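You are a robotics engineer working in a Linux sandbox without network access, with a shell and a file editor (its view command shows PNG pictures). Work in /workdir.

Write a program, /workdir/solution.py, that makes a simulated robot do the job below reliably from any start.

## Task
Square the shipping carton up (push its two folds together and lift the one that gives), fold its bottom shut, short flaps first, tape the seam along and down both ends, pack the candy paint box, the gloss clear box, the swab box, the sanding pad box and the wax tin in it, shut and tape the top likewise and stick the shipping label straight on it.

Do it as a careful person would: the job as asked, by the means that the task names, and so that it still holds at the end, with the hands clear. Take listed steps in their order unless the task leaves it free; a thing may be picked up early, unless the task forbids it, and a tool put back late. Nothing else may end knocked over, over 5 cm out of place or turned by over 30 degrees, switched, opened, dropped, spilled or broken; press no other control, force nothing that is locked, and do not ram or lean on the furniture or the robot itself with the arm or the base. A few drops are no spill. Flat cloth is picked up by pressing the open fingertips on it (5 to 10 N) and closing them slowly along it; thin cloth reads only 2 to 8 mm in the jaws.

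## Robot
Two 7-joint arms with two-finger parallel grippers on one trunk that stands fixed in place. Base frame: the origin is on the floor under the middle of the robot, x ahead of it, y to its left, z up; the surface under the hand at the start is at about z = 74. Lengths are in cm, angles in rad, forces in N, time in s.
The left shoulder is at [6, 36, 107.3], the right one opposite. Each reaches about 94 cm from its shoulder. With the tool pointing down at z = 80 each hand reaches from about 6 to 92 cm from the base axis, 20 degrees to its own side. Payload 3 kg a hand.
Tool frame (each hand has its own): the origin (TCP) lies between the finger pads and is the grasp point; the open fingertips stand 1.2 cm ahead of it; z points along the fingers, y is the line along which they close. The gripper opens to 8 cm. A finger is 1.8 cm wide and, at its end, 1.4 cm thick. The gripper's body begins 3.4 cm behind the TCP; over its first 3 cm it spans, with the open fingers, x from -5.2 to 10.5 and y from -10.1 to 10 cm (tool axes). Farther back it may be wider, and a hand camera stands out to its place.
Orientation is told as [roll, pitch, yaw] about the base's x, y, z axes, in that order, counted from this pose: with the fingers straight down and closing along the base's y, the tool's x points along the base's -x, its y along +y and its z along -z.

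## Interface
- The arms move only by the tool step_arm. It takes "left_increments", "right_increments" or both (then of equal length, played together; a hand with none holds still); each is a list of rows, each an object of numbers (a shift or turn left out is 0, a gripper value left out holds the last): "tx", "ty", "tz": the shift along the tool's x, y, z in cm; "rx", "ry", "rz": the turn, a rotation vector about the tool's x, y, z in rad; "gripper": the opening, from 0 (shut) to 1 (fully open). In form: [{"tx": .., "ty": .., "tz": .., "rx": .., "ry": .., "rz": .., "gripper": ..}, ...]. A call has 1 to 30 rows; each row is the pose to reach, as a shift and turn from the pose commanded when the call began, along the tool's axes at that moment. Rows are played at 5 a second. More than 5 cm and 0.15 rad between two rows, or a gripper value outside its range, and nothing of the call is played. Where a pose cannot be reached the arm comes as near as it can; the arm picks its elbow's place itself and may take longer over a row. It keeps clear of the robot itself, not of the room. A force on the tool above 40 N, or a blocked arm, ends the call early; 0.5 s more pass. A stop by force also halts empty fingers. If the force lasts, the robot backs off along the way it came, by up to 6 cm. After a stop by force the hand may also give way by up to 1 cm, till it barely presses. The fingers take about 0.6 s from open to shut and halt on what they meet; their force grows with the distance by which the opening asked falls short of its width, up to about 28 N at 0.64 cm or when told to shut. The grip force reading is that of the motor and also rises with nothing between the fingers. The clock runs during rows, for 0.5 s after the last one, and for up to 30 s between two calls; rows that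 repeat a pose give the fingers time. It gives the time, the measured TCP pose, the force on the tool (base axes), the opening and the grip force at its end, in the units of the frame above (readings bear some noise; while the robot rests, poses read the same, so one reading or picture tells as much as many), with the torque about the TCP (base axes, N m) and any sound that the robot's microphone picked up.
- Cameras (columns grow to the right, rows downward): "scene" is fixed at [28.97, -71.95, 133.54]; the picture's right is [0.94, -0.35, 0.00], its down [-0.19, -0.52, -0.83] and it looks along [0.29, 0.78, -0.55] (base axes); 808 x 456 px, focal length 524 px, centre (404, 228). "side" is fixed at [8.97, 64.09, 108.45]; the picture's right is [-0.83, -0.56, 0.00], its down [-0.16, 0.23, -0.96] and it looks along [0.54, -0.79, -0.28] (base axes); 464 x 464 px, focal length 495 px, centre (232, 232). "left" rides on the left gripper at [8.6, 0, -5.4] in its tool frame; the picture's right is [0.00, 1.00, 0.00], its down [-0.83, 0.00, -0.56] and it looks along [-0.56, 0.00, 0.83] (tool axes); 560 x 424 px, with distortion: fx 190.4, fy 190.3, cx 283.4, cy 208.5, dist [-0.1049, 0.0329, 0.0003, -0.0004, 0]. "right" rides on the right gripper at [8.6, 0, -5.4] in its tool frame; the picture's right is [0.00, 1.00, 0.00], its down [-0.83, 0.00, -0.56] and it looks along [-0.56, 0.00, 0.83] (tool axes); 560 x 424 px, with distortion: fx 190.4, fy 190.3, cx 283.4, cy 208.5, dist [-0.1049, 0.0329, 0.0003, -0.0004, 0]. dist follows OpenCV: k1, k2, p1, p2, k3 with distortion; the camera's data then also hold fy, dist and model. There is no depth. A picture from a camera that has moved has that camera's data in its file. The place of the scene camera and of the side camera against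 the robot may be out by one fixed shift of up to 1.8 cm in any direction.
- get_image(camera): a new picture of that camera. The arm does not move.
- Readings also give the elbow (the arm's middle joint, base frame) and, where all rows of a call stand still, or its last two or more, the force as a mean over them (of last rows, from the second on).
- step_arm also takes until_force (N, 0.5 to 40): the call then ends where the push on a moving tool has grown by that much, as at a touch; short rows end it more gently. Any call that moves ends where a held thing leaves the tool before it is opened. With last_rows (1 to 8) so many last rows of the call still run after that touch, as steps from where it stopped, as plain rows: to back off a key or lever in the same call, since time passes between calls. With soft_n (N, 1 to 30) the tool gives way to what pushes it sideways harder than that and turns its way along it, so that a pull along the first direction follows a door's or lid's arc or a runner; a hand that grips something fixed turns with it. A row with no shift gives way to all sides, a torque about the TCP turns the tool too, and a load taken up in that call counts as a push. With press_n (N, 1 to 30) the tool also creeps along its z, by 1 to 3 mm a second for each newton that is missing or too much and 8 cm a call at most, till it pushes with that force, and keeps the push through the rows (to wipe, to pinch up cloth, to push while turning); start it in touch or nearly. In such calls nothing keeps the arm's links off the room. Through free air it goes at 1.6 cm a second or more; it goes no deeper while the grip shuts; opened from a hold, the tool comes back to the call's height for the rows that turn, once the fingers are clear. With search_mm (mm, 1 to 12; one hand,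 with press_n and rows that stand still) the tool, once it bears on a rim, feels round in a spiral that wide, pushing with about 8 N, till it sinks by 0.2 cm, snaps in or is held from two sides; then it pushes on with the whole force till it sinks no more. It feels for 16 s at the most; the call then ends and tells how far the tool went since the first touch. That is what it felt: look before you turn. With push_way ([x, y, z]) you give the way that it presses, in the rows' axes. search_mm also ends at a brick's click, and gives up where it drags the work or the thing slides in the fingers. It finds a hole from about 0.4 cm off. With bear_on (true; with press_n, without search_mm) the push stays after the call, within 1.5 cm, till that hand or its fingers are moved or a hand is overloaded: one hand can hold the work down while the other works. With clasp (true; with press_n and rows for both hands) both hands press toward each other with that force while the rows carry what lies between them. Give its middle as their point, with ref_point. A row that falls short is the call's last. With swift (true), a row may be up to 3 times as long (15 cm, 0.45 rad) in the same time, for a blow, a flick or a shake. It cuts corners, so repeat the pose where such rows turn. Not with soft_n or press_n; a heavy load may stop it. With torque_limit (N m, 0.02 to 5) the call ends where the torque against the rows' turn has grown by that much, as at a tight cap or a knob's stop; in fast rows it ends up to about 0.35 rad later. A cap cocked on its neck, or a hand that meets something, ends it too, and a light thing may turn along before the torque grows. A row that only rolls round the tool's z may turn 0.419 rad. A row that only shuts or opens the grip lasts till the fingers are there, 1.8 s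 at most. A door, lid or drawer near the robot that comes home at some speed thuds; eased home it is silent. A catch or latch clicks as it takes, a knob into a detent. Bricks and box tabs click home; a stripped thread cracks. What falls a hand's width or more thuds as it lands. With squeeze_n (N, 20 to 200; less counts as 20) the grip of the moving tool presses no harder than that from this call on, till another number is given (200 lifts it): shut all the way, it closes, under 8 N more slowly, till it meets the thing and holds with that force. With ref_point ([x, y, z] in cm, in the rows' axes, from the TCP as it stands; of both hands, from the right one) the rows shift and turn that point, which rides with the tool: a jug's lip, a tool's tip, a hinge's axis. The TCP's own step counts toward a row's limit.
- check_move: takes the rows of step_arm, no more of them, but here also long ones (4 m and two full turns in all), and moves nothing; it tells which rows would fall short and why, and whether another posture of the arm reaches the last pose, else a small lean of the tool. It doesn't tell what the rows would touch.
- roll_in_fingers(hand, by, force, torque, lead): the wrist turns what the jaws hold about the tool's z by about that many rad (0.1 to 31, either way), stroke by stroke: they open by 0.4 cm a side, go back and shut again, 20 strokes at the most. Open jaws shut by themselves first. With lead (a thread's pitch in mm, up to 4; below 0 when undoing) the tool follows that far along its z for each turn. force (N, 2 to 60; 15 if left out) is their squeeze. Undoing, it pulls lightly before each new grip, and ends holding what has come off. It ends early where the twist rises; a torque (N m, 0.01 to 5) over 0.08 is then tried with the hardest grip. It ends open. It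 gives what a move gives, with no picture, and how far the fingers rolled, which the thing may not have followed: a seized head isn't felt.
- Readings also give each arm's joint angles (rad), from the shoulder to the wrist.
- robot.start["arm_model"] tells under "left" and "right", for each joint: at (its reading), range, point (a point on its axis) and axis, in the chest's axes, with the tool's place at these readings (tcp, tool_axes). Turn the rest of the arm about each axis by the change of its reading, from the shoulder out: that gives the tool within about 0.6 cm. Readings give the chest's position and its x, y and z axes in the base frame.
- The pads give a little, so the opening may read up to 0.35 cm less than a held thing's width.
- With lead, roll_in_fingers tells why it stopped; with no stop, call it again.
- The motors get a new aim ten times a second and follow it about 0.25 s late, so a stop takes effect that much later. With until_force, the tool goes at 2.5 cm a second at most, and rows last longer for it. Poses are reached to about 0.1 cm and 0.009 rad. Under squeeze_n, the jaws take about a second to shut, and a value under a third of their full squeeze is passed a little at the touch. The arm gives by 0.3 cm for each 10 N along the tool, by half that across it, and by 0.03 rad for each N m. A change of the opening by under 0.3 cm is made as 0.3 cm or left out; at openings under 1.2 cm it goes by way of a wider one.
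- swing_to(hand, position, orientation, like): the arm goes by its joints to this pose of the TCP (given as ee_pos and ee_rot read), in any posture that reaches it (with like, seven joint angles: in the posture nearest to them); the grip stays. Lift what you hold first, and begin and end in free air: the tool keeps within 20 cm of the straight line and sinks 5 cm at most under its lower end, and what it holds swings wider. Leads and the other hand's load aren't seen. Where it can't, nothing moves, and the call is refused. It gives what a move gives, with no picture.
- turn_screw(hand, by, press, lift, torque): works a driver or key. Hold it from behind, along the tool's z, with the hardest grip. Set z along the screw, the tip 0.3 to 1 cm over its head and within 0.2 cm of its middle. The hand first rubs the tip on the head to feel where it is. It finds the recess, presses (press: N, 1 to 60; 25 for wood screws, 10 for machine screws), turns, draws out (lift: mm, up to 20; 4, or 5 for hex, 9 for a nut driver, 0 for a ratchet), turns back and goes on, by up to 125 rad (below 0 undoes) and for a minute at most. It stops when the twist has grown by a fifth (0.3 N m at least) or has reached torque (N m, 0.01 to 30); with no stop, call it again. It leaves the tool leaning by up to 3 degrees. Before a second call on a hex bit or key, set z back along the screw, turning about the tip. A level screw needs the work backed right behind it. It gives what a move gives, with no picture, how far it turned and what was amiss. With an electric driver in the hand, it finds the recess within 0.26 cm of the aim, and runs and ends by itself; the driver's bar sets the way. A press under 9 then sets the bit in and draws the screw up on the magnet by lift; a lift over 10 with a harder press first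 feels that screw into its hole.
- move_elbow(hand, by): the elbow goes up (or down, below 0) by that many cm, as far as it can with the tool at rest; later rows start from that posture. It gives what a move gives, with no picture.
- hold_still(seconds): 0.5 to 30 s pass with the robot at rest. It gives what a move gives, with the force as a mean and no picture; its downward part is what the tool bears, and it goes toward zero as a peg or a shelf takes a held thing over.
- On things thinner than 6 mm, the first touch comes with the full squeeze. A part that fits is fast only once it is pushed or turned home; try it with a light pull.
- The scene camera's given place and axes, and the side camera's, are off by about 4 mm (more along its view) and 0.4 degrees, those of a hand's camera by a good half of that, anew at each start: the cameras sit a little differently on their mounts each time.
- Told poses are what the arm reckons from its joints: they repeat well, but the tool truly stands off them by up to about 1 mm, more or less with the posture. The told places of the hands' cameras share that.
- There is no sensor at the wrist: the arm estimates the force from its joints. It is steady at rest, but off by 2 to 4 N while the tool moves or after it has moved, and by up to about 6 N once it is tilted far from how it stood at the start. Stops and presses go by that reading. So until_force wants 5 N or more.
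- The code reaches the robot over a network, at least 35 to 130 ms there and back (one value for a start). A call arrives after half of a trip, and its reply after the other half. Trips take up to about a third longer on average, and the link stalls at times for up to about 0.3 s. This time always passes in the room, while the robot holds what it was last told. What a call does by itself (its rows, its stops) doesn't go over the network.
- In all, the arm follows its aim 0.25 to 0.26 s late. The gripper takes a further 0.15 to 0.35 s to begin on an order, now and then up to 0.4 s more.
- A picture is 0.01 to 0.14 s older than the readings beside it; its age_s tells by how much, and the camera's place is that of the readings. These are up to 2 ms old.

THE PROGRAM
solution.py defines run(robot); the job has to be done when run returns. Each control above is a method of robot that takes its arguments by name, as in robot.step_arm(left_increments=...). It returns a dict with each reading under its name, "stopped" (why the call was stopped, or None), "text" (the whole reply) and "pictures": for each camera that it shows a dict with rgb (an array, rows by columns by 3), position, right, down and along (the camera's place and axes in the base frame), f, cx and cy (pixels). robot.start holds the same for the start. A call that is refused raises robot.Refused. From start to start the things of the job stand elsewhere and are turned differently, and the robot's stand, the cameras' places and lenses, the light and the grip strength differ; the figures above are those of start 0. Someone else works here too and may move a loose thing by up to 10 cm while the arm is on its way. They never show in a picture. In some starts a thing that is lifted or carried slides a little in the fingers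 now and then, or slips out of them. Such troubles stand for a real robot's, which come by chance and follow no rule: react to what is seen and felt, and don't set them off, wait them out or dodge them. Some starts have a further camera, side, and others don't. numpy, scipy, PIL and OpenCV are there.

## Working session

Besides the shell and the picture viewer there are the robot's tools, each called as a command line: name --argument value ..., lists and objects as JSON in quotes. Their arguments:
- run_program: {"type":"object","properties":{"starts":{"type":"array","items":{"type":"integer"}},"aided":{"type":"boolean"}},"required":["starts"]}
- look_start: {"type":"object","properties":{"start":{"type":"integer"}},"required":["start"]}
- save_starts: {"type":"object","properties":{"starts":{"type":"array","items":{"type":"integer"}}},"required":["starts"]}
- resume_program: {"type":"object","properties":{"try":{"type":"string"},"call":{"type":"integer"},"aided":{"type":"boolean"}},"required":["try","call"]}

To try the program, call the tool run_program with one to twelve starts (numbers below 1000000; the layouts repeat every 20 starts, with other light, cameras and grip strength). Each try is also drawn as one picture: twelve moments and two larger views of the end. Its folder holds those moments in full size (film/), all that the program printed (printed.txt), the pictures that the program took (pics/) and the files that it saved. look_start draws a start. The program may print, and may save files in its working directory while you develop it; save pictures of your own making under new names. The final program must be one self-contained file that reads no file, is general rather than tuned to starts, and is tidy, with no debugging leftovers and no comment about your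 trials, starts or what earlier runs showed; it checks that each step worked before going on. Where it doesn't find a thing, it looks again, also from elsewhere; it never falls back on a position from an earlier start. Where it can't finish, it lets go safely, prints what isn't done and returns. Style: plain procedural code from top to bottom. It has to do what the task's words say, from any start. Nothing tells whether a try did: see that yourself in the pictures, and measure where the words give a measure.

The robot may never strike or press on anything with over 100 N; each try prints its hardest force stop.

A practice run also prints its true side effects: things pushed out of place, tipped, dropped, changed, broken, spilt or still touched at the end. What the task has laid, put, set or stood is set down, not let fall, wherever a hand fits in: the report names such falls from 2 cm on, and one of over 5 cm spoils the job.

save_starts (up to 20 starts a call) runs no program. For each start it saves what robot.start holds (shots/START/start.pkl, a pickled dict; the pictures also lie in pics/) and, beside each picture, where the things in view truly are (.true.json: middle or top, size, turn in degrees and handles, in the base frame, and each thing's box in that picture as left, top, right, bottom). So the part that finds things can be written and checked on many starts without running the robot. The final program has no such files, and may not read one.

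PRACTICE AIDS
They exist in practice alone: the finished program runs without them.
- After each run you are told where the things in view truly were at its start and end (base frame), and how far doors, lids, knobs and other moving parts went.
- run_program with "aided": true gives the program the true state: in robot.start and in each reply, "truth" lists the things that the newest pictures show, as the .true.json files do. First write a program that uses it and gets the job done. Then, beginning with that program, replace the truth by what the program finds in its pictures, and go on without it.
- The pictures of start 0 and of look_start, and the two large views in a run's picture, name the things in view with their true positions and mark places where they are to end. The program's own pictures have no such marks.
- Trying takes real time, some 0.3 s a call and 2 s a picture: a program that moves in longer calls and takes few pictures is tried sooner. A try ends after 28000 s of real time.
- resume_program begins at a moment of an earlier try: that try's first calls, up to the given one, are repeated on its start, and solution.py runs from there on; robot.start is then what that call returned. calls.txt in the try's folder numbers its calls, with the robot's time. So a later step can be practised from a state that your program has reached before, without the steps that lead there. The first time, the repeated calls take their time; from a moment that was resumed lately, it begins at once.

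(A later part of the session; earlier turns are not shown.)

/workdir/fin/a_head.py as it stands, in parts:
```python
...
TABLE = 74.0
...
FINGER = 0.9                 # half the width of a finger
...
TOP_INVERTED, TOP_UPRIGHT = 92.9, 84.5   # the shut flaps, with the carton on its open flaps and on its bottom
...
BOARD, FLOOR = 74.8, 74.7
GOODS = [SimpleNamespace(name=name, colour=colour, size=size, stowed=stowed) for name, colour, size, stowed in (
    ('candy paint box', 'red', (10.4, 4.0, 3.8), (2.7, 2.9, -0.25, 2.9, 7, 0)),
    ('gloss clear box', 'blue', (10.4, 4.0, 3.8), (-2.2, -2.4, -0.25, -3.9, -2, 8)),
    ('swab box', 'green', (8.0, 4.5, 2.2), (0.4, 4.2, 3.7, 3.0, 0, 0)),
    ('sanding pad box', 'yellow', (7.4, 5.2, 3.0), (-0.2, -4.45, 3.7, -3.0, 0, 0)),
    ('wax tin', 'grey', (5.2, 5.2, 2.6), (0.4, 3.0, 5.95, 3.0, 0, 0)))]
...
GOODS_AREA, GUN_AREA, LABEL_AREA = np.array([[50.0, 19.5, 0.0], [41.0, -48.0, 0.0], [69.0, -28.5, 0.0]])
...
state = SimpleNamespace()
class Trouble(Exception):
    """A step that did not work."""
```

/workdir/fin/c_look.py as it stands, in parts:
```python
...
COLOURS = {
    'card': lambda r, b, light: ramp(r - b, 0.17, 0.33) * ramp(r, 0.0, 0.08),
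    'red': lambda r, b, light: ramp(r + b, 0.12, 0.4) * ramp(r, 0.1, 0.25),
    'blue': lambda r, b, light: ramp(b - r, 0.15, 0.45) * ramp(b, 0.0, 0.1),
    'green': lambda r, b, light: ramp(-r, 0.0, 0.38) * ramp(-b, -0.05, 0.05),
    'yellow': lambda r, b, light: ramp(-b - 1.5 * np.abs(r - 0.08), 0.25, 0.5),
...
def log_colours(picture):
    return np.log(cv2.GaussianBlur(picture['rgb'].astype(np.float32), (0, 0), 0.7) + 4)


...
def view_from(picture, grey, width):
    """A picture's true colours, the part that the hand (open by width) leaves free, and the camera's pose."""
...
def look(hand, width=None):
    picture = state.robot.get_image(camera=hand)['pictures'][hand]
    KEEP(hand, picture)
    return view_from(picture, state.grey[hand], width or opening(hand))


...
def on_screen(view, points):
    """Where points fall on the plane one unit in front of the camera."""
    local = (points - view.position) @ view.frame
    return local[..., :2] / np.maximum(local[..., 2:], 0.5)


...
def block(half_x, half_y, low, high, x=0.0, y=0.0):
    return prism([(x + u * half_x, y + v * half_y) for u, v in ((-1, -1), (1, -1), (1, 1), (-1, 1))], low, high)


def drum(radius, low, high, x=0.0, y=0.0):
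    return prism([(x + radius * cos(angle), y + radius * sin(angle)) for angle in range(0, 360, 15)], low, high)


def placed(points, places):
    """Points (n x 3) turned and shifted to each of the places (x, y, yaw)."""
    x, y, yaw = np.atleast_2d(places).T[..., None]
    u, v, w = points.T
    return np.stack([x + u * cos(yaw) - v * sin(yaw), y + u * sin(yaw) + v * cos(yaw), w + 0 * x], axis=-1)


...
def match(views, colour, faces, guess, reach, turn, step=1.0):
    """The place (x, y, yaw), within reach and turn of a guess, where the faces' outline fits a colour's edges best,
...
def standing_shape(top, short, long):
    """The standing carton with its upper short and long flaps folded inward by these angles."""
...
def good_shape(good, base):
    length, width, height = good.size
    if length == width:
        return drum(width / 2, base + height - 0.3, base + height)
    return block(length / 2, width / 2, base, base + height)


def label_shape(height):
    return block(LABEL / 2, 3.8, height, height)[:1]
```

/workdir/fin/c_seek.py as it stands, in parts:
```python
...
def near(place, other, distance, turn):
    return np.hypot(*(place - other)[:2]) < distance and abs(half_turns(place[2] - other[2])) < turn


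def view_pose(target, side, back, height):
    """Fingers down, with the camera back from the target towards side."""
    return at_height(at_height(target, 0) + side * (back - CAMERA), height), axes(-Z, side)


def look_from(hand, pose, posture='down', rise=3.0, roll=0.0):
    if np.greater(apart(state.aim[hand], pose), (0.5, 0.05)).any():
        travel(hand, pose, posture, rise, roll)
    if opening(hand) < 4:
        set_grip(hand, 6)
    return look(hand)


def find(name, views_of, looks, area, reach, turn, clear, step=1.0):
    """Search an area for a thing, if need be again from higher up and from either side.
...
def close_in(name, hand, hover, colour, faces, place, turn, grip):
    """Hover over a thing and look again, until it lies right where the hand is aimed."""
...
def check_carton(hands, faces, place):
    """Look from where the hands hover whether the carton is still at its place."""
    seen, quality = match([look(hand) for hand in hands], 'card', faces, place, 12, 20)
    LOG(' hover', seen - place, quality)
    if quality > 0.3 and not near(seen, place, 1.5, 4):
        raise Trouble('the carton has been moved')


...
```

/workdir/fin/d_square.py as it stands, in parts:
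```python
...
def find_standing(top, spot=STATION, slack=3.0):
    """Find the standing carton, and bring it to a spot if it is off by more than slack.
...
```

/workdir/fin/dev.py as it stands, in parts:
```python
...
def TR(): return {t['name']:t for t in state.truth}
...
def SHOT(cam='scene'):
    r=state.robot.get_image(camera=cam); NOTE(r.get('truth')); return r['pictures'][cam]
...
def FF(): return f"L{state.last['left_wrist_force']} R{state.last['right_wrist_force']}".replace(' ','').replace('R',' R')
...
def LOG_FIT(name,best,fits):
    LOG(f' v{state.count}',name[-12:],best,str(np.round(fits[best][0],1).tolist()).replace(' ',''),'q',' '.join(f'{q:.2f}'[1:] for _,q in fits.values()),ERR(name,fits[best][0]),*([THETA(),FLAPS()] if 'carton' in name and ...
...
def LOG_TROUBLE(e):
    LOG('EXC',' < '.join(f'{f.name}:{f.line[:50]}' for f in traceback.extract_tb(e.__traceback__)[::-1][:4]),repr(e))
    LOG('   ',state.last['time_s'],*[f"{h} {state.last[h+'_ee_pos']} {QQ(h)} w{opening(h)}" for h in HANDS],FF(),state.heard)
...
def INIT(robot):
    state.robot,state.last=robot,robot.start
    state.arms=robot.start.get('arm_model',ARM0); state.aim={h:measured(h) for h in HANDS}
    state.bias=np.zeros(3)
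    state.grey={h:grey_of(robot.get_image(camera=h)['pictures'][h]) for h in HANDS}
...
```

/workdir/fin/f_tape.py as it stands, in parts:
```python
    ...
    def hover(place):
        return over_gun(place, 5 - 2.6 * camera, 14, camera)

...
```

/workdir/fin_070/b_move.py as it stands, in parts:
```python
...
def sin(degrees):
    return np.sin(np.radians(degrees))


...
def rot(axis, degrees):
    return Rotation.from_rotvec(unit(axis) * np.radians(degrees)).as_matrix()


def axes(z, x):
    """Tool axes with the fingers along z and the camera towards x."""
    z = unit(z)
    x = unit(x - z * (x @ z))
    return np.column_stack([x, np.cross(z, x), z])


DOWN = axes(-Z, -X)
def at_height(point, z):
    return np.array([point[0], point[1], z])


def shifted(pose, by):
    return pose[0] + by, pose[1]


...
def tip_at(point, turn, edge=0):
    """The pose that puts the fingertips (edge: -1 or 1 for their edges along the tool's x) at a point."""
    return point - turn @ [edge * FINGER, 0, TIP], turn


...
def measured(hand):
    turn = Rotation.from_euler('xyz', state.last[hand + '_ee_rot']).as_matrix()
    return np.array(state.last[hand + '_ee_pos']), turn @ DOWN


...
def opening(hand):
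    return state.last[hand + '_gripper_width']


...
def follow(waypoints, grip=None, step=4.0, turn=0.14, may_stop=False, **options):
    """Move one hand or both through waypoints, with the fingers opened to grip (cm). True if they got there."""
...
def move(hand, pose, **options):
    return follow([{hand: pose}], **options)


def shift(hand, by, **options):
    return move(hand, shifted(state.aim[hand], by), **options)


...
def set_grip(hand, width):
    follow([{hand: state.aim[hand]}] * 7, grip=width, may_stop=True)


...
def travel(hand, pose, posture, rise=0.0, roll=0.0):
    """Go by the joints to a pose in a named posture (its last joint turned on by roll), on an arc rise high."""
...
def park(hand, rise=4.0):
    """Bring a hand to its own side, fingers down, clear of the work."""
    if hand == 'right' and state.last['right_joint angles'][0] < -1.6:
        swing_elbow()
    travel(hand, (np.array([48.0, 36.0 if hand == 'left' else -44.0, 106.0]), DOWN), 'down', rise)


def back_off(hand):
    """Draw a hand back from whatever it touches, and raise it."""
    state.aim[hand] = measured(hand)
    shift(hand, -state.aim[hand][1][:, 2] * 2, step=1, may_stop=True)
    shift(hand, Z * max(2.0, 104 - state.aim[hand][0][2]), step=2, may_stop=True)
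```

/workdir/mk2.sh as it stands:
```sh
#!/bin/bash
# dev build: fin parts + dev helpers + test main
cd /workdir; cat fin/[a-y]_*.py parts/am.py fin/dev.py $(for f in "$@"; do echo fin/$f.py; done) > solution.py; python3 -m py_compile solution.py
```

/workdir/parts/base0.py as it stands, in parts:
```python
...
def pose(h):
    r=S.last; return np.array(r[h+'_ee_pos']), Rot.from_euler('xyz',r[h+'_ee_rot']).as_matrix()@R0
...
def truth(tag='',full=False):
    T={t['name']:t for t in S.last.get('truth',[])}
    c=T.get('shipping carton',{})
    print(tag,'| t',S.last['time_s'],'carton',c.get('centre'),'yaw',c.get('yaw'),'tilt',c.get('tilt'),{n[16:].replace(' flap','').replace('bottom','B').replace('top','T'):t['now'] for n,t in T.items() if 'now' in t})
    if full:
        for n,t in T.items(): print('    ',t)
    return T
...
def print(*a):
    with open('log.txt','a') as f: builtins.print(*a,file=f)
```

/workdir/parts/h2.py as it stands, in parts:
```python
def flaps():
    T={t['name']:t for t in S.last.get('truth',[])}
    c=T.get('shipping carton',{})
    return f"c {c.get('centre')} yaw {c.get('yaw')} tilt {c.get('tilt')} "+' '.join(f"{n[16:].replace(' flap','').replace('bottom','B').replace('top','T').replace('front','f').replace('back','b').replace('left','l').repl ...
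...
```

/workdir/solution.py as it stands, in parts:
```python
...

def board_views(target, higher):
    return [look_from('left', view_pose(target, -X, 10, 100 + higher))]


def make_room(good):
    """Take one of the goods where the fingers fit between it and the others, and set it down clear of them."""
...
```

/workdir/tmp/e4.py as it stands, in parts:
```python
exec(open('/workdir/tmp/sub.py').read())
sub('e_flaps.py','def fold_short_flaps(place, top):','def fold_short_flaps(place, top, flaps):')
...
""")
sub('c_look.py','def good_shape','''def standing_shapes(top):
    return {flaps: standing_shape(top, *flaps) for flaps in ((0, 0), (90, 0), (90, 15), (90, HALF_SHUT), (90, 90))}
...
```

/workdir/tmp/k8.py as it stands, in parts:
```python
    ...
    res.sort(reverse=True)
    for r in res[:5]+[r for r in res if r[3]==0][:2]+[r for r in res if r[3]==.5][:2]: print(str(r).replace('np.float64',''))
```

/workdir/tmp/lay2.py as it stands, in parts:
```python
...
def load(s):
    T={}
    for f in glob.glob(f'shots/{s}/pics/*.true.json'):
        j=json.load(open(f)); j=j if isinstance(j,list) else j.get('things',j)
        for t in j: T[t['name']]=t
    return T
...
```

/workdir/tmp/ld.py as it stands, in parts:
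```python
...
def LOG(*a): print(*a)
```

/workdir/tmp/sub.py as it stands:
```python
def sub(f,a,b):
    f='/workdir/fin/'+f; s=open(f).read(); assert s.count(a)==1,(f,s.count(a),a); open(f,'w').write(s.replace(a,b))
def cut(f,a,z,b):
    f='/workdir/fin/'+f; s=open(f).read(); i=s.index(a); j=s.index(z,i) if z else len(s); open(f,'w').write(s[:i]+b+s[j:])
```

View /workdir/tmp/o.png

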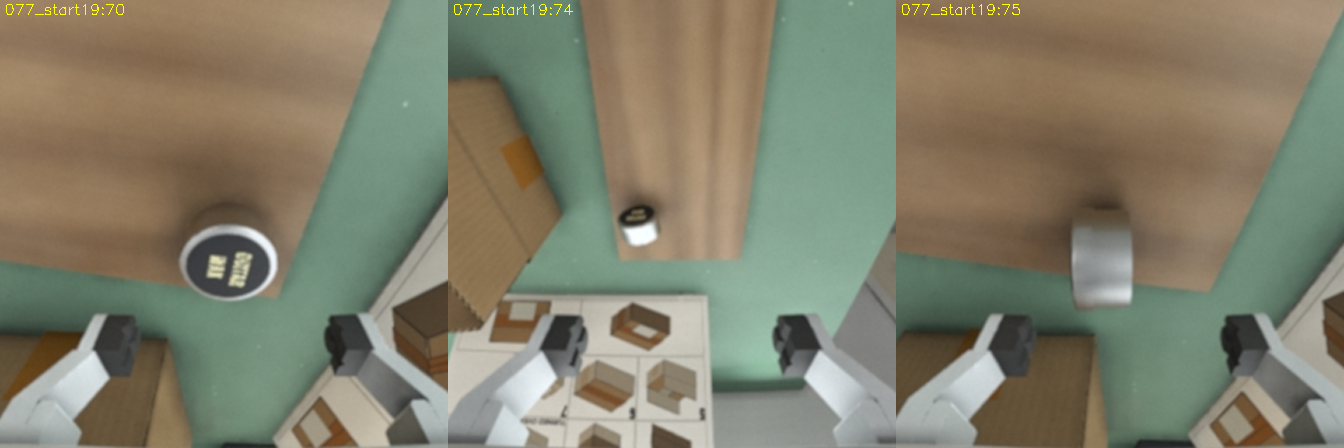

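```bash
cd /workdir; cat > fin/g_pack.py <<'E'
# ---------------------------------------------------------------- packing

def come_down(hover, roll):
    """Bring the left hand to a pose over the board, from the side if it is close to the carton's flaps."""
    beside = shifted(hover, Y * max(0.0, 15 - hover[0][1]))
    travel('left', shifted(beside, Z * 14), 'down', roll=roll)
    move('left', beside)


def tip_good_over(good, place, tall):
    """Push one of the goods that stands on an edge over, towards the middle of the board."""
    thin, towards = good.size[2], rot(Z, place[2]) @ Y
    towards *= np.copysign(1, (GOODS_AREA - place) @ towards)
    poses = [tip_at(at_height(place, BOARD + tall + up) + towards * (way - thin / 2 - 1.2), axes(-Z, Y))
             for way, up in ((-1.8, 2), (-1.8, -1.6), (0, -1.6), (thin + 1.5, -0.7))]
    come_down(poses[0], -90)
    set_grip('left', 0)
    follow([{'left': pose} for pose in poses], step=0.8, until_force=10, may_stop=True)


def make_room(good, place, views):
    """Take one of the goods where the fingers fit between it and the others, and set it down on the board clear of them."""
    length, width, height = good.size
    others = [(other, match(views, other.colour, good_shape(other, BOARD), GOODS_AREA, 24, 90)[0])
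              for other in GOODS[GOODS.index(good) + 1:]]

    def freest(places, half_x, half_y, favourite):
        """The place nearest to a favourite one at which a rectangle stays clear of the others, and the room it has."""
        points = placed(np.mgrid[-half_x:half_x:9j, -half_y:half_y:9j, 0:1].reshape(3, -1).T, places)
        room = np.full(len(places), 0.7)
        for other, at in others:
            gaps = np.abs((points - at_height(at, 0)) @ rot(Z, at[2])) - np.divide(other.size, 2)
            room = np.minimum(room, gaps[..., :2].max(axis=2).min(axis=1))
        best = np.argmax(room - 0.03 * np.linalg.norm(places - favourite, axis=1))
        return places[best], max(0.0, room[best])

    def taking(place, z):
        frame = rot(Z, place[2])
        return tip_at(at_height(place, z) + frame @ X * way, frame @ DOWN)

    place[2] = (place[2] + 90) % 180 - 90 if length > width else -80
    forward, middle = rot(Z, place[2]) @ X, GOODS_AREA + Z * np.clip(place[2], -20, 20)
    ways = np.linspace(-1, 1, 17) * (length / 2 - FINGER) * (length > width)
    grasp, play = freest(place + np.outer(ways, forward), FINGER, width / 2 + 1.9, place)
    spot = freest(middle + np.mgrid[-9:10, -3:6, 0:1].reshape(3, -1).T, length / 2, width / 2 + 2.6, middle)[0]
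    way, wide = (grasp - place) @ forward, width + 1 + 2 * play
    LOG('room', place, way, play, spot)
    come_down(taking(place, BOARD + 8), place[2])
    move('left', taking(place, BOARD + 8), grip=wide)
    place = match([look('left')] + views, good.colour, good_shape(good, BOARD), place, 3, 20 * (length > width), 0.5)[0]
    follow([{'left': taking(place, z)} for z in (BOARD + 8, TABLE + 0.3)], step=0.8, until_force=6, may_stop=True)
    shift('left', Z * 0.4)
    set_grip('left', 0)
    LOG('fetched', place, measured('left')[0], opening('left'))
    follow([{'left': taking(stop, BOARD + 7)} for stop in (place, spot)], step=1.5, may_stop=True)
    move('left', taking(spot, BOARD + 0.3), step=0.5, until_force=6, may_stop=True)
    set_grip('left', wide)


def tidy_good(good):
    """See that one of the goods lies flat on the board, with room for the fingers."""
    def views_of(target, higher):
        return [look_from('left', view_pose(target + Y * aside, -X, 11, 102 + higher)) for aside in (-6, 8)]

    looks = {tall: (good.colour, faces) for tall, faces in fallen_shapes(good).items()}
    place, tall, views = find('the ' + good.name, views_of, looks, GOODS_AREA, 24, 90, 0.3)
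    if tall == good.size[2]:
        make_room(good, place, views)
    else:
        tip_good_over(good, place, tall)


def is_packed(good, carton):
    """Look into the carton from above it for one of the goods."""
    way, over, base = good.stowed[:3]
    length, width, _ = good.size
    aim = at_height(carton, 0) + rot(Z, carton[2]) @ [over, way, 0] + Z * carton[2]
    place, quality = match([look('left')], good.colour, good_shape(good, FLOOR + max(base, 0)), aim, 4, 30 * (length > width))
    LOG_FIT(good.name, 'packed', {'packed': (place, quality)})
    return quality > 0.25


def pack(good):
    """Take one of the goods from above and set it down at its place in the carton."""
    length, width, height = good.size
    way, over, base, hand_over, tilt, pitch = good.stowed
    side = 1 if over >= 0 else -1
    off_centre, depth = hand_over - over, min(0.9, height - 1.7)
    name, shape, turns = 'the ' + good.name, good_shape(good, BOARD), length > width

    def taking(place, above=0.0):
        forward = rot(Z, place[2]) @ X
        return (at_height(place, BOARD + height - depth + above) + forward * off_centre,
                axes(-Z, -side * forward) @ rot(Y, -pitch))

    def setting(share, above):
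        across, along, _ = rot(Z, carton[2]).T
        lean = rot(across, tilt * share)
        foot = (at_height(carton, FLOOR + base + above + width / 2 * abs(sin(tilt * share)))
                + along * way * share + across * (over + (side * 2.65 - hand_over) * (1 - share)))
        return (foot + lean @ (across * off_centre + Z * (height - depth)),
                lean @ axes(-Z, -side * across) @ rot(Y, -pitch * share))

    def aloft(pose):
        return at_height(pose[0], 99), pose[1]

    def views_of(target, higher):
        return [look_from('left', view_pose(target, -X, 10, 100 + higher))]

    def check_hold():
        LOG('hold', opening('left'))
        if not width - 0.55 < opening('left') < width + 0.15:
            raise Trouble(name + ' is not in the fingers')

    def pick_up():
        place = find(name, views_of, {'good': (good.colour, shape)}, GOODS_AREA, 24, 90 * turns, 0.4)[0]
        lowest = -90 if side > 0 else -30                # the wrist's range
        place[2] = (place[2] - lowest) % 180 + lowest if turns else carton[2] - 90
        come_down(taking(place, 6), place[2] + 90 * (side - 1))
        place = close_in(name, 'left', lambda place: taking(place, 6), good.colour, shape, place, 45 * turns, width + 2.4)
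        move('left', taking(place), step=1.5, until_force=10)
        if not near(match([look('left')], good.colour, shape, place, 3, 20 * turns, 0.5)[0], place, 0.8, 6):
            raise Trouble(name + ' is not between the fingers')
        set_grip('left', 0)
        check_hold()
        shift('left', Z * 3, step=1.5)
        move('left', aloft(taking(place)))
        move('left', aloft(setting(0, 0)))
        check_hold()
        return place

    carton = find_standing(TOP_UPRIGHT)[0]
    try:
        place = pick_up()
    except Trouble:
        set_grip('left', width + 2.4)
        back_off('left')
        tidy_good(good)
        raise
    try:
        check_carton(['left'], standing_shape(TOP_UPRIGHT, 0, 0), carton)
        move('left', setting(0, 7.5 - base / 2), step=2, until_force=10)
    except Trouble:
        follow([{'left': aloft(pose)} for pose in (state.aim['left'], taking(place))])
        move('left', taking(place), step=1.5, until_force=8, may_stop=True)
        set_grip('left', width + 2.4)
        raise
    follow([{'left': setting(1, above)} for above in (4.2 - base / 2, 0.5, 0.05)], step=0.8, until_force=8, may_stop=True)
    LOG('set', measured('left')[0] - setting(1, 0)[0], FF())
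    set_grip('left', width + 0.5)
    shift('left', -state.aim['left'][1][:, 2] * 2.5, step=1)
    move('left', setting(0, 7.5 - base / 2), step=2)
    move('left', aloft(setting(0, 0)))
    if not is_packed(good, carton):
        raise Trouble(name + ' is not in the carton')


E
cat > tmp/e1.py <<'E'
exec(open('/workdir/tmp/sub.py').read())
sub('c_look.py',"def label_shape(height):",'''def fallen_shapes(good):
    """The shapes that one of the goods may have after a fall, by their heights. Its thin side is along y if not up."""
    length, width, height = good.size
    shapes = {height: good_shape(good, BOARD)}
    if length == width:
        return shapes | {width: [face @ rot(X, 90) + Z * (BOARD + width / 2) for face in drum(width / 2, -height / 2, height / 2)]}
    return shapes | {tall: block(wide / 2, height / 2, BOARD, BOARD + tall)
                     for wide, tall in ((length, width), (width, length)) if tall > height + 0.5}


def label_shape(height):''')
E
python3 tmp/e1.py; cat tmp/ld.py | head -20; cat > fin/t2.py <<'E'
def G(good,tag):
    SHOT(); look('left'); t=TR().get(good.name); LOG('good',tag,good.name,t and (t['centre'],t['yaw'],t.get('tilt')),state.heard); state.heard=''
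def drop(good,to,tilt,axis,h):
    place=find('the '+good.name,lambda t,h:[look_from('left',view_pose(t,-X,10,100+h))],{'good':(good.colour,good_shape(good,BOARD))},GOODS_AREA,24,90,.4)[0]
    place[2]=(place[2]+90)%180-90 if good.name!='wax tin' else 0
    P=lambda p,z,R=np.eye(3):(at_height(p,z),rot(Z,p[2])@R@DOWN)
    travel('left',P(place,95),'down',roll=place[2]); move('left',P(place,BOARD+good.size[2]-.5),grip=good.size[1]+2,step=2); set_grip('left',0)
    move('left',P(place,92)); to=np.array(to,float); move('left',P(to,92,rot(axis,tilt))); move('left',P(to,h,rot(axis,tilt)),step=2); set_grip('left',8); shift('left',Z*12); park('left'); G(good,'dropped')
def mend(good):
    for k in range(3):
        try: tidy_good(good)
        except Trouble as e: LOG_TROUBLE(e)
        back_off('left'); park('left'); G(good,f'tidied{k}')
        t=TR().get(good.name)
        if t and t.get('tilt',0)%180<5 and abs(t['centre'][2]-BOARD-good.size[2]/2)<.2: break
def main(robot):
    INIT(robot); park('left'); park('right')
    c,g,s,p,w=GOODS
    drop(c,(45,33,20),0,X,80); mend(c)
    drop(w,(60,17,0),65,Y,84); mend(w)
    drop(p,(52,15,0),60,X,88); mend(p)
    drop(s,(40,15,0),60,X,88); mend(s)
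E
./mk2.sh t2
```

```text
# load fin parts as a module for offline use
import glob,sys,types,pickle,numpy as np
sys.path.insert(0,'/workdir'); sys.path.insert(0,'/workdir/tmp')
src=''.join(open(f).read() for f in sorted(glob.glob('/workdir/fin/[a-y]_*.py')))
exec(compile(src,'fin','exec'))
import kin
np.set_printoptions(precision=2,suppress=True,linewidth=200)
def dls(h,p,R,q,it=8):
    m=kin.M[h]; lo,hi=m['rng'].T; q=np.array(q,float)
    for k in range(it):
        a,B,P,A=kin.fk(h,q); e=np.r_[(p-a)/100,Rotation.from_matrix(R@B.T).as_rotvec()]
        if k and np.linalg.norm(e)<1e-4: break
        J=np.vstack([np.cross(A,a-P).T/100,A.T]); d=J.T@np.linalg.inv(J@J.T+1e-6*np.eye(6))@e
        q=np.clip(q+d*min(1,.3/np.abs(d).max()),lo,hi)
    return q,np.linalg.norm(e)
def LOG(*a): print(*a)
```

run_program --starts '[19]' --aided true

```text
start 19: the program ran to its end; ended at 77 s after 43 calls; force stops 0; side effects: none; picture: runs/080_start19/film.png
truly, at the start (base frame, cm): shipping carton middle [48.1, -6.5, 74.2], turned -90.0 degrees; candy paint box middle [40.6, 25.0, 76.7], turned 0.0 degrees; shipping carton inside top [43.6, -6.5, 82.8], turned -90.0 degrees; gloss clear box middle [56.6, 25.0, 76.7], turned 0.0 degrees; swab box middle [39.1, 15.0, 75.9], turned 0.0 degrees; sanding pad box middle [50.4, 15.0, 76.3], turned 0.0 degrees; wax tin middle [60.8, 15.0, 76.1], turned -90.0 degrees; shipping label middle [69.0, -28.0, 81.5], turned -90.0 degrees; goods board middle [49.6, 19.5, 74.4], turned -90.0 degrees; shipping carton back top flap middle [57.5, -23.5, 75.2], turned to 0.0 degrees (shut 90.0, open 0.0); label feeder middle [71.6, -28.0, 77.7], turned -90.0 degrees; shipping carton right top flap middle [57.1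, -27.0, 74.5], turned to -0.0 degrees (shut 90.0, open 0.0); shipping carton back wall middle [48.1, -23.5, 75.2], turned to 178.0 degrees (shut 90.0, open 0.0); shipping carton right wall middle [48.1, -27.0, 74.5], turned to 2.0 degrees (shut 90.0, open 0.0); red tape gun middle [50.6, -46.0, 76.9], turned 5.0 degrees; shipping carton left wall middle [48.1, -3.0, 74.9], turned to 2.0 degrees (shut 90.0, open 0.0)
truly, at the end (base frame, cm): shipping carton middle [48.1, -6.5, 74.2], turned -90.0 degrees; candy paint box middle [43.9, 24.4, 76.7], turned 20.0 degrees; shipping carton inside top [43.6, -6.5, 82.8], turned -90.0 degrees; gloss clear box middle [56.6, 25.0, 76.7], turned 0.0 degrees; swab box middle [39.1, 15.0, 75.9], turned 0.0 degrees; sanding pad box middle [50.4, 15.0, 76.3], turned 0.0 degrees; wax tin middle [61.6, 17.4, 77.4], turned -88.0 degrees; shipping label middle [69.0, -28.0, 81.5], turned -90.0 degrees; goods board middle [49.6, 19.5, 74.4], turned -90.0 degrees; shipping carton left top flap middle [57.1, -3.0, 74.9], turned to 0.0 degrees (shut 90.0, open 0.0); carton leaflet middle [82.6, 3.0, 87.3], turned -90.0 degrees; shipping carton left wall middle [48.1, -3.0, 74.9], turned to 2.0 degrees (shut 90.0, open 0.0); red tape gun middle [50.6, -46.0, 76.9], turned 5.0 degrees; shipping carton front top flap middle [57.5, -6.5, 74.2], turned to 0.0 degrees (shut 90.0, open 0.0); shipping carton left bottom flap middle [39.1, -3.0, 74.9], turned to 0.0 degrees (shut 90.0, open 0.0); shipping carton right wall middle [48.1, -27.0, 74.5], turned to 2.0 degrees (shut 90.0, open 0.0)
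truly, parts that move: shipping carton back top flap turns from 90 (shut) to 0 (open) degrees: 0 at the start, 0 to 0 on the way, 0 at the end; shipping carton right top flap turns from 90 (shut) to 0 (open) degrees: -0 at the start, -0 to -0 on the way, -0 at the end; shipping carton back wall turns from 90 (shut) to 0 (open) degrees: 178 at the start, 178 to 178 on the way, 178 at the end; shipping carton right wall turns from 90 (shut) to 0 (open) degrees: 2 at the start, 2 to 2 on the way, 2 at the end; shipping carton left wall turns from 90 (shut) to 0 (open) degrees: 2 at the start, 2 to 2 on the way, 2 at the end; shipping carton back bottom flap turns from 90 (shut) to 0 (open) degrees: 0 at the start, 0 to 0 on the way, 0 at the end; shipping carton right bottom flap turns from 90 (shut) to 0 (open) degrees: -0 at the start, -0 to -0 on the way, -0 at the end; shipping carton left top flap turns from 90 (shut) to 0 (open) degrees: 0 at the start, 0 to 0 on the way, 0 at the end
```

```bash
cd /workdir; sed 's/, /,/g' runs/080_start19/log.txt | sed 's/the force on the tool changed.*/touch/' | cut -c1-170
```

```text
 v1 dy paint box good [40.8,25.1,0.3] q .77 err [0.2,0.1,0.3]
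good dropped candy paint box ([44.9,32.9,75.9],20.0,0) 
 v4 dy paint box 3.8 [45.0,32.9,20.9] q .62 .38 err [0.1,-0.0,0.9]
room [45.0,32.88,20.89] 0.0 0.7 [44.0,24.5,20.0]
!! stopped in row 12 (left hand): touch
fetched [45.03,32.97,19.6] [45.11,32.96,76.39] 3.91
!! stopped in row 14 (left hand): touch
good tidied0 candy paint box ([43.9,24.4,76.7],20.0,0) 
 v7 the wax tin good [61.0,15.3,-22.7] q .59 err [0.2,0.3,0.0]
!! stopped in row 9 (left hand): the held thing left the tool; the commanded pose is now the measured one []
EXC follow:raise Trouble('a move ended early: ' + (stop or 'o < move:return follow([{hand: pose}],**options) < drop:move('left',P(place,92)); to=np.array(to,float); m < m
    76.7 left [59.99,17.03,92.04] [0.15,1.14,0.18,0.78,0.18,2.32,0.37] w0.0 right [47.99,-43.98,106.02] [-0.06,-0.35,-0.12,2.47,-0.05,1.02,-0.15] w7.99 L[0.1,-1.6,3.4] R[
array(to,float); move('left',P(to,92,rot(axis,tilt))); move('left',P(to,h,rot(axis,tilt)),step=2); set_grip('left',8); shift('left',Z*12); park('left'); G(good,'dropped')
                                                     ~~~~^^^^^^^^^^^^^^^^^^^^^^^^^^^^^^^^
  File "solution.py",line 192,in move
    return follow([{hand: pose}],**options)
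  File "solution.py",line 187,in follow
    raise Trouble('a move ended early: ' + (stop or 'out of reach'))
<run_path>.Trouble: a move ended early: stopped in row 9 (left hand): the held thing left the tool; the commanded pose is now the measured one

## end 76.7
```

```bash
cd /workdir; cat > tmp/e1.py <<'E'
exec(open('/workdir/tmp/sub.py').read())
sub('g_pack.py',"""        check_hold()
        shift('left', Z * 3, step=1.5)
        move('left', aloft(taking(place)))
        move('left', aloft(setting(0, 0)))
        check_hold()
        return place
""","""        check_hold()
        return place
""")
sub('g_pack.py',"def pick_up():","def grip():")
sub('g_pack.py',"place = pick_up()","place = grip()")
sub('g_pack.py',"""        check_carton(['left'], standing_shape(TOP_UPRIGHT, 0, 0), carton)
""","""        shift('left', Z * 3, step=1.5)
        move('left', aloft(taking(place)))
        move('left', aloft(setting(0, 0)))
        check_carton(['left'], standing_shape(TOP_UPRIGHT, 0, 0), carton)
        check_hold()
""")
sub('g_pack.py',"""        follow([{'left': aloft(pose)} for pose in (state.aim['left'], taking(place))])
        move('left', taking(place), step=1.5, until_force=8, may_stop=True)
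""","""        if opening('left') > width - 0.55:
            follow([{'left': aloft(pose)} for pose in (state.aim['left'], taking(place))])
            move('left', taking(place), step=1.5, until_force=8, may_stop=True)
""")
E
python3 tmp/e1.py; sed -i "s/move('left',P(place,92)); to=np.array(to,float); move('left',P(to,92,rot(axis,tilt))); move('left',P(to,h,rot(axis,tilt)),step=2);/to=np.array(to,float); follow([{'left':q} for q in (P(place,88),P(to,88,rot(axis,tilt)),P(to,h,rot(axis,tilt)))],may_stop=True);/; s/    drop(c,(45,33,20),0,X,80); mend(c)/    pass/; s/^    drop(s,.*/    drop(s,(40,15,0),60,X,88); mend(s); drop(c,(46,22,0),0,X,81.5); mend(c); drop(g,(56,24,0),55,Y,86); mend(g)/" fin/t2.py; ./mk2.sh t2
```

```text
(no output)
```

run_program --starts '[19]' --aided true

```text
start 19: the program ran to its end; ended at 473 s after 251 calls; force stops 0; side effects: pk swabs was dropped, not set down; swab box was let fall 9 cm into its place; wax tin was let fall 4 cm into its place; picture: runs/081_start19/film.png
truly, at the start (base frame, cm): shipping carton middle [48.1, -6.5, 74.2], turned -90.0 degrees; candy paint box middle [40.6, 25.0, 76.7], turned 0.0 degrees; shipping carton inside top [43.6, -6.5, 82.8], turned -90.0 degrees; gloss clear box middle [56.6, 25.0, 76.7], turned 0.0 degrees; swab box middle [39.1, 15.0, 75.9], turned 0.0 degrees; sanding pad box middle [50.4, 15.0, 76.3], turned 0.0 degrees; wax tin middle [60.8, 15.0, 76.1], turned -90.0 degrees; shipping label middle [69.0, -28.0, 81.5], turned -90.0 degrees; goods board middle [49.6, 19.5, 74.4], turned -90.0 degrees; shipping carton back top flap middle [57.5, -23.5, 75.2], turned to 0.0 degrees (shut 90.0, open 0.0); label feeder middle [71.6, -28.0, 77.7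], turned -90.0 degrees; shipping carton right top flap middle [57.1, -27.0, 74.5], turned to -0.0 degrees (shut 90.0, open 0.0); shipping carton back wall middle [48.1, -23.5, 75.2], turned to 178.0 degrees (shut 90.0, open 0.0); shipping carton right wall middle [48.1, -27.0, 74.5], turned to 2.0 degrees (shut 90.0, open 0.0); red tape gun middle [50.6, -46.0, 76.9], turned 5.0 degrees; shipping carton left wall middle [48.1, -3.0, 74.9], turned to 2.0 degrees (shut 90.0, open 0.0)
truly, at the end (base frame, cm): shipping carton middle [48.1, -6.5, 74.2], turned -90.0 degrees; candy paint box middle [49.5, 16.2, 78.3], turned 2.0 degrees; shipping carton inside top [43.6, -6.5, 82.8], turned -90.0 degrees; gloss clear box middle [59.1, 24.5, 76.7], turned -5.0 degrees; swab box middle [39.6, 19.2, 75.9], turned -12.0 degrees; sanding pad box middle [58.3, 16.8, 76.3], turned 0.0 degrees; wax tin middle [49.3, 22.0, 76.1], turned -65.0 degrees; shipping label middle [69.0, -28.0, 81.5], turned -90.0 degrees; red tape gun middle [50.6, -46.0, 76.9], turned 5.0 degrees; shipping carton right wall middle [48.1, -27.0, 74.5], turned to 2.0 degrees (shut 90.0, open 0.0); goods board middle [49.7, 19.2, 74.4], turned -89.0 degrees; shipping carton right bottom flap middle [39.1, -27.0, 74.5], turned to -0.0 degrees (shut 90.0, open 0.0); shipping carton right top flap middle [57.1, -27.0, 74.5], turned to -0.0 degrees (shut 90.0, open 0.0); shipping carton back wall middle [48.1, -23.5, 75.2], turned to 178.0 degrees (shut 90.0, open 0.0); shipping carton back bottom flap middle [38.7, -23.5, 75.2], turned to 0.0 degrees (shut 90.0, open 0.0); shipping carton back top flap middle [57.5, -23.5, 75.2], turned to 0.0 degrees (shut 90.0, open 0.0)
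truly, parts that move: shipping carton back top flap turns from 90 (shut) to 0 (open) degrees: 0 at the start, 0 to 0 on the way, 0 at the end; shipping carton right top flap turns from 90 (shut) to 0 (open) degrees: -0 at the start, -0 to -0 on the way, -0 at the end; shipping carton back wall turns from 90 (shut) to 0 (open) degrees: 178 at the start, 178 to 178 on the way, 178 at the end; shipping carton right wall turns from 90 (shut) to 0 (open) degrees: 2 at the start, 2 to 2 on the way, 2 at the end; shipping carton left wall turns from 90 (shut) to 0 (open) degrees: 2 at the start, 2 to 2 on the way, 2 at the end; shipping carton back bottom flap turns from 90 (shut) to 0 (open) degrees: 0 at the start, 0 to 0 on the way, 0 at the end; shipping carton right bottom flap turns from 90 (shut) to 0 (open) degrees: -0 at the start, -0 to -0 on the way, -0 at the end; shipping carton left top flap turns from 90 (shut) to 0 (open) degrees: 0 at the start, 0 to 0 on the way, 0 at the end
```

```bash
cd /workdir; sed 's/, /,/g' runs/081_start19/log.txt | sed 's/the force on the tool changed.*/touch/; s/; the commanded.*//' | cut -c1-150
```

```text
 v1 the wax tin good [61.0,15.3,-24.8] q .58 err [0.2,0.3,0.0]
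good dropped wax tin ([60.1,16.9,77.4],-90.0,87) 
 v4 the wax tin 2.6 [61.4,17.2,0.7] q .39 .34 err [1.3,0.3,0.0]
room [61.38,17.16,-80.0] 0.0 0.7 [50.0,19.5,-20.0]
!! stopped in row 12 (left hand): touch
fetched [61.19,17.12,-80.0] [61.22,17.17,76.94] 2.56
!! stopped in row 8 (left hand): touch
good tidied0 wax tin ([52.2,19.6,77.4],-12.0,87) 
 v8 the wax tin 2.6 [53.2,20.3,-34.4] q .41 .30 err [1.0,0.7,0.0]
room [53.19,20.31,-80.0] 0.0 0.7 [50.0,19.5,-20.0]
!! stopped in row 12 (left hand): touch
fetched [53.0,20.22,-80.0] [52.99,20.21,76.97] 5.43
!! stopped in row 9 (left hand): touch
good tidied1 wax tin ([48.8,22.1,76.1],-63.0,180) 
 v11 ding pad box good [50.7,15.2,1.2] q .61 err [0.3,0.2,1.2]
good dropped sanding pad box ([52.3,15.9,76.3],35.0,0) 
 v14 ding pad box 3.0 [52.5,16.2,36.0] q .53 .42 .31 err [0.2,0.3,1.0]
room [52.53,16.16,36.03] -2.8 0.55 [57.0,21.5,20.0]
!! stopped in row 12 (left hand): touch
fetched [52.47,16.22,35.63] [50.13,14.53,76.39] 5.03
!! stopped in row 8 (left hand): touch
good tidied0 sanding pad box ([58.1,19.0,77.4],7.0,90) 
 v18 ding pad box 5.2 [58.2,19.3,5.8] q .23 .61 .50 err [0.1,0.3,-1.2]
good tidied1 sanding pad box ([58.0,23.4,77.4],1.0,90) 
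 v21 ding pad box 5.2 [58.2,23.5,0.4] q .20 .51 .44 err [0.2,0.1,-0.6]
good tidied2 sanding pad box ([58.1,17.3,76.3],0.0,180) 
 v23 the swab box good [39.4,15.2,0.4] q .70 err [0.3,0.2,0.4]
good dropped swab box ([39.6,20.7,77.2],0.0,130) 
 v26 the swab box 2.2 [39.8,21.1,0.8] q .52 .52 .24 err [0.2,0.4,0.8]
room [39.81,21.06,0.78] 0.0 0.7 [41.0,16.5,0.78]
!! stopped in row 8 (left hand): touch
fetched [39.91,21.09,0.78] [39.93,21.03,80.16] 0.0
!! stopped in row 12 (left hand): touch
good tidied0 swab box ([39.8,19.0,75.9],-12.0,180) 
 v29 dy paint box good [40.8,24.7,0.6] q .75 err [0.2,0.1,-0.4]
good dropped candy paint box ([45.4,22.0,79.3],-1.0,4) 
 v32 dy paint box 3.8 [45.7,21.9,2.9] q .36 .24 err [0.3,-0.1,3.9]
room [45.69,21.91,2.89] 0.54 0.7 [49.0,18.5,2.89]
!! stopped in row 11 (left hand): touch
fetched [45.75,21.78,-1.29] [46.28,21.78,78.13] 3.91
!! stopped in row 11 (left hand): touch
good tidied0 candy paint box ([49.1,15.3,76.8],3.0,90) 
 v36 dy paint box 3.8 [49.3,15.4,3.5] q .68 .41 err [0.2,0.1,0.5]
room [49.34,15.44,3.54] -1.61 0.7 [51.0,16.5,3.54]
!! stopped in row 12 (left hand): touch
fetched [49.38,15.47,3.54] [47.79,15.27,76.38] 3.7
!! stopped in row 9 (left hand): touch
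good tidied1 candy paint box ([50.2,16.4,78.4],3.0,90) 
 v40 dy paint box 3.8 [50.6,16.7,4.5] q .43 .38 err [0.4,0.3,1.5]
room [50.56,16.72,4.5] -4.3 0.44 [50.0,16.5,4.5]
!! stopped in row 12 (left hand): touch
fetched [50.62,16.72,4.5] [46.38,16.36,76.89] 3.72
!! stopped in row 14 (left hand): touch
good tidied2 candy paint box ([49.6,16.3,78.3],3.0,90) 
 v43 ss clear box good [57.2,26.5,0.3] q .63 err [0.2,0.4,0.3]
good dropped gloss clear box ([51.7,33.2,75.9],-6.0,180) 
 v46 ss clear box 3.8 [51.5,33.2,-4.5] q .64 .28 err [-0.2,-0.0,1.5]
room [51.47,33.16,-4.5] 0.0 0.7 [59.0,24.5,-4.5]
fetched [51.59,33.28,-5.46] [51.64,33.37,75.92] 3.91
!! stopped in row 14 (left hand): touch
good tidied0 gloss clear box ([59.1,24.5,76.7],-5.0,180) 
## end 472.7
```

```bash
cd /workdir; cat > tmp/k40.py <<'E'
exec(open('/workdir/tmp/ld.py').read())
def LOG_MATCH(*a): pass
def V(r,n):
    d=pickle.load(open(glob.glob(f'/workdir/runs/{r}*/v{n:03d}_*')[0],'rb')); v=view_from(d['pic'],d['grey'],d['width']); v.truth={t['name']:t for t in d['truth'] or []}; return v
if __name__=='__main__':
  ims=[]
  for r,n in (('081',3),('081',4),('081',7),('081',8),('081',1),('081',10),('077_start19',74)):
    v=V(r,n); t=v.truth['wax tin']; c=np.array(t['centre']); f=on_screen(v,c); x,y=(f*v.lens['f']*(1-.1*(f@f))+[v.lens['cx'],v.lens['cy']]).astype(int)
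    cr=lambda im:cv2.resize(im[y-33:y+33,x-33:x+33],None,fx=3,fy=3,interpolation=cv2.INTER_CUBIC)
    m=COLOURS['grey'](*v.colours); ims.append(np.vstack([cr(v.lens['rgb']),cr(np.dstack([(m*255).astype(np.uint8)]*3))]))
  cv2.imwrite('/workdir/tmp/o.png',np.hstack(ims)[:,:,::-1])
E
python3 tmp/k40.py
```

```text
(no output)
```

View /workdir/tmp/o.png

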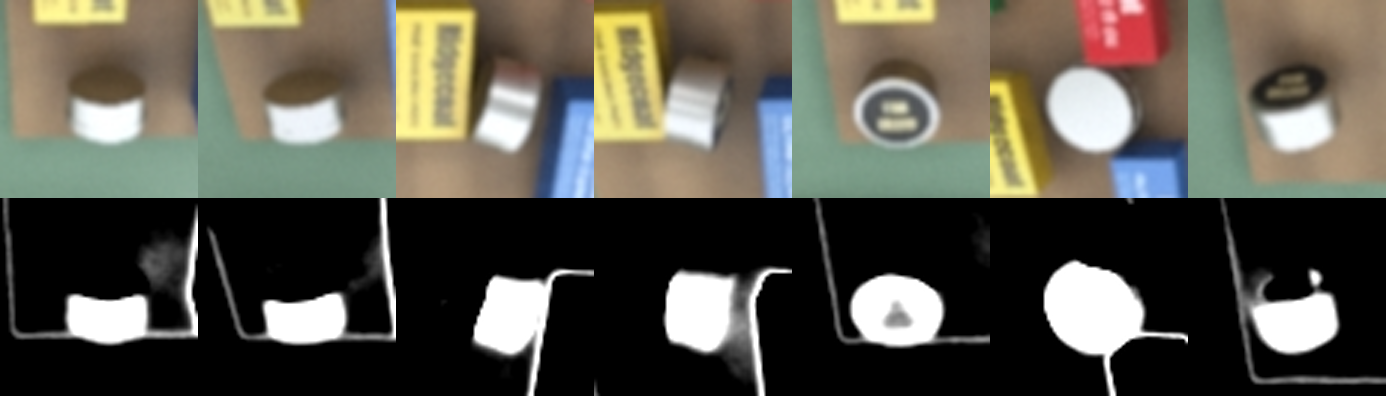

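```bash
cd /workdir; cat > tmp/e1.py <<'E'
exec(open('/workdir/tmp/sub.py').read())
sub('c_look.py',"""        return shapes | {width: [face @ rot(X, 90) + Z * (BOARD + width / 2) for face in drum(width / 2, -height / 2, height / 2)]}
""","""        band = [face @ rot(X, 90) for face in drum(width / 2, -height / 2, height / 2)]    # only its top looks grey
        return shapes | {width: [face + Z * (BOARD + width / 2) for face in band if face[:, 2].min() > 0.3]}
""")
E
python3 tmp/e1.py; cat > tmp/k41.py <<'E'
__name__='x'; exec(open('/workdir/tmp/k40.py').read())
import time
w=GOODS[4]
for views in ([V('081',3),V('081',4)],[V('081',7),V('081',8)],[V('081',13),V('081',14)],[V('081',1)],[V('077_start19',74)],[V('077_start19',69)]):
    t0=time.time()
    print(views[0].truth['wax tin']['centre'],views[0].truth['wax tin']['yaw'],views[0].truth['wax tin'].get('tilt'),[(tall,*[np.round(x,2) for x in match(views,'grey',f,GOODS_AREA,24,90)]) for tall,f in fallen_shapes(w).items()],round(time.time()-t0,1))
E
python3 tmp/k41.py | sed 's/array//g; s/np.float32//g; s/np.float64//g; s/  */ /g'
```

```text
[60.1, 16.9, 77.4] -90.0 87 [(2.6, ([61.38, 17.16, 0.69]), (0.39)), (5.2, ([60.06, 17.16, 91.17]), (0.42))] 3.3
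[52.2, 19.6, 77.4] -12.0 87 [(2.6, ([ 53.19, 20.31, -34.43]), (0.41)), (5.2, ([ 52.53, 20. , -24.69]), (0.38))] 3.2
[48.5, 22.3, 76.1] -64.0 180 [(2.6, ([48.66, 22.34, 26.17]), (0.44)), (5.2, ([47.16, 22.97, 72.18]), (0.26))] 3.3
[60.8, 15.0, 76.1] -90.0 0 [(2.6, ([ 60.97, 15.31, -24.79]), (0.58)), (5.2, ([ 60.16, 15.5 , -100.67]), (0.36))] 1.6
[57.1, 14.5, 77.4] -83.0 87 [(2.6, ([58.31, 14.69, 31.68]), (0.42)), (5.2, ([ 57.34, 14.81, -82.31]), (0.42))] 1.7
[60.8, 15.0, 76.1] -90.0 0 [(2.6, ([ 60.91, 15.38, -27.55]), (0.58)), (5.2, ([ 60.16, 15.53, -98.77]), (0.35))] 1.8
```

```bash
cd /workdir; cat > tmp/e1.py <<'E'
exec(open('/workdir/tmp/sub.py').read())
cut('g_pack.py',"    def views_of(target, higher):\n        return [look_from('left', view_pose(target + Y","    if tall ==",'''    def close_views(target, higher):
        return [look_from('left', view_pose(target, side, 12, 92 + higher), roll=roll) for side, roll in ((-X, 0), (Y, -90))]

    looks = {tall: (good.colour, faces) for tall, faces in fallen_shapes(good).items()}
    place, _, views = find('the ' + good.name, board_views, looks, GOODS_AREA, 24, 90, 0.3)
    place, tall, _ = find('the ' + good.name, close_views, looks, place, 4, 90, 0.3, step=0.6)
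''')
sub('g_pack.py','''    def views_of(target, higher):
        return [look_from('left', view_pose(target, -X, 10, 100 + higher))]

''','')
sub('g_pack.py',"find(name, views_of,","find(name, board_views,")
sub('g_pack.py',"def come_down(",'''def board_views(target, higher):
    return [look_from('left', view_pose(target, -X, 10, 100 + higher))]


def come_down(''')
sub('g_pack.py',"match([look('left')] + views, good.colour","match([look('left')], good.colour")
E
python3 tmp/e1.py; python3 - <<'E'
s=open('/workdir/fin/t2.py').read()
s=s[:s.index("    pass")]+'''    drop(c,(30+9,34,0),0,X,78); drop(g,(62,36,0),0,X,78)
    drop(s,(42,18,10),62,X,86); mend(s); drop(s,(44,5,0),0,X,80)
    drop(p,(48,15,-20),62,X,86); mend(p); drop(p,(54,5,0),0,X,80)
    drop(w,(58,17,0),65,Y,84); mend(w)
    drop(w,(52,31,40),65,Y,84); mend(w)
    drop(w,(45,14,-50),65,Y,84); mend(w)
'''
open('/workdir/fin/t2.py','w').write(s)
E
./mk2.sh t2
```

```text
(no output)
```

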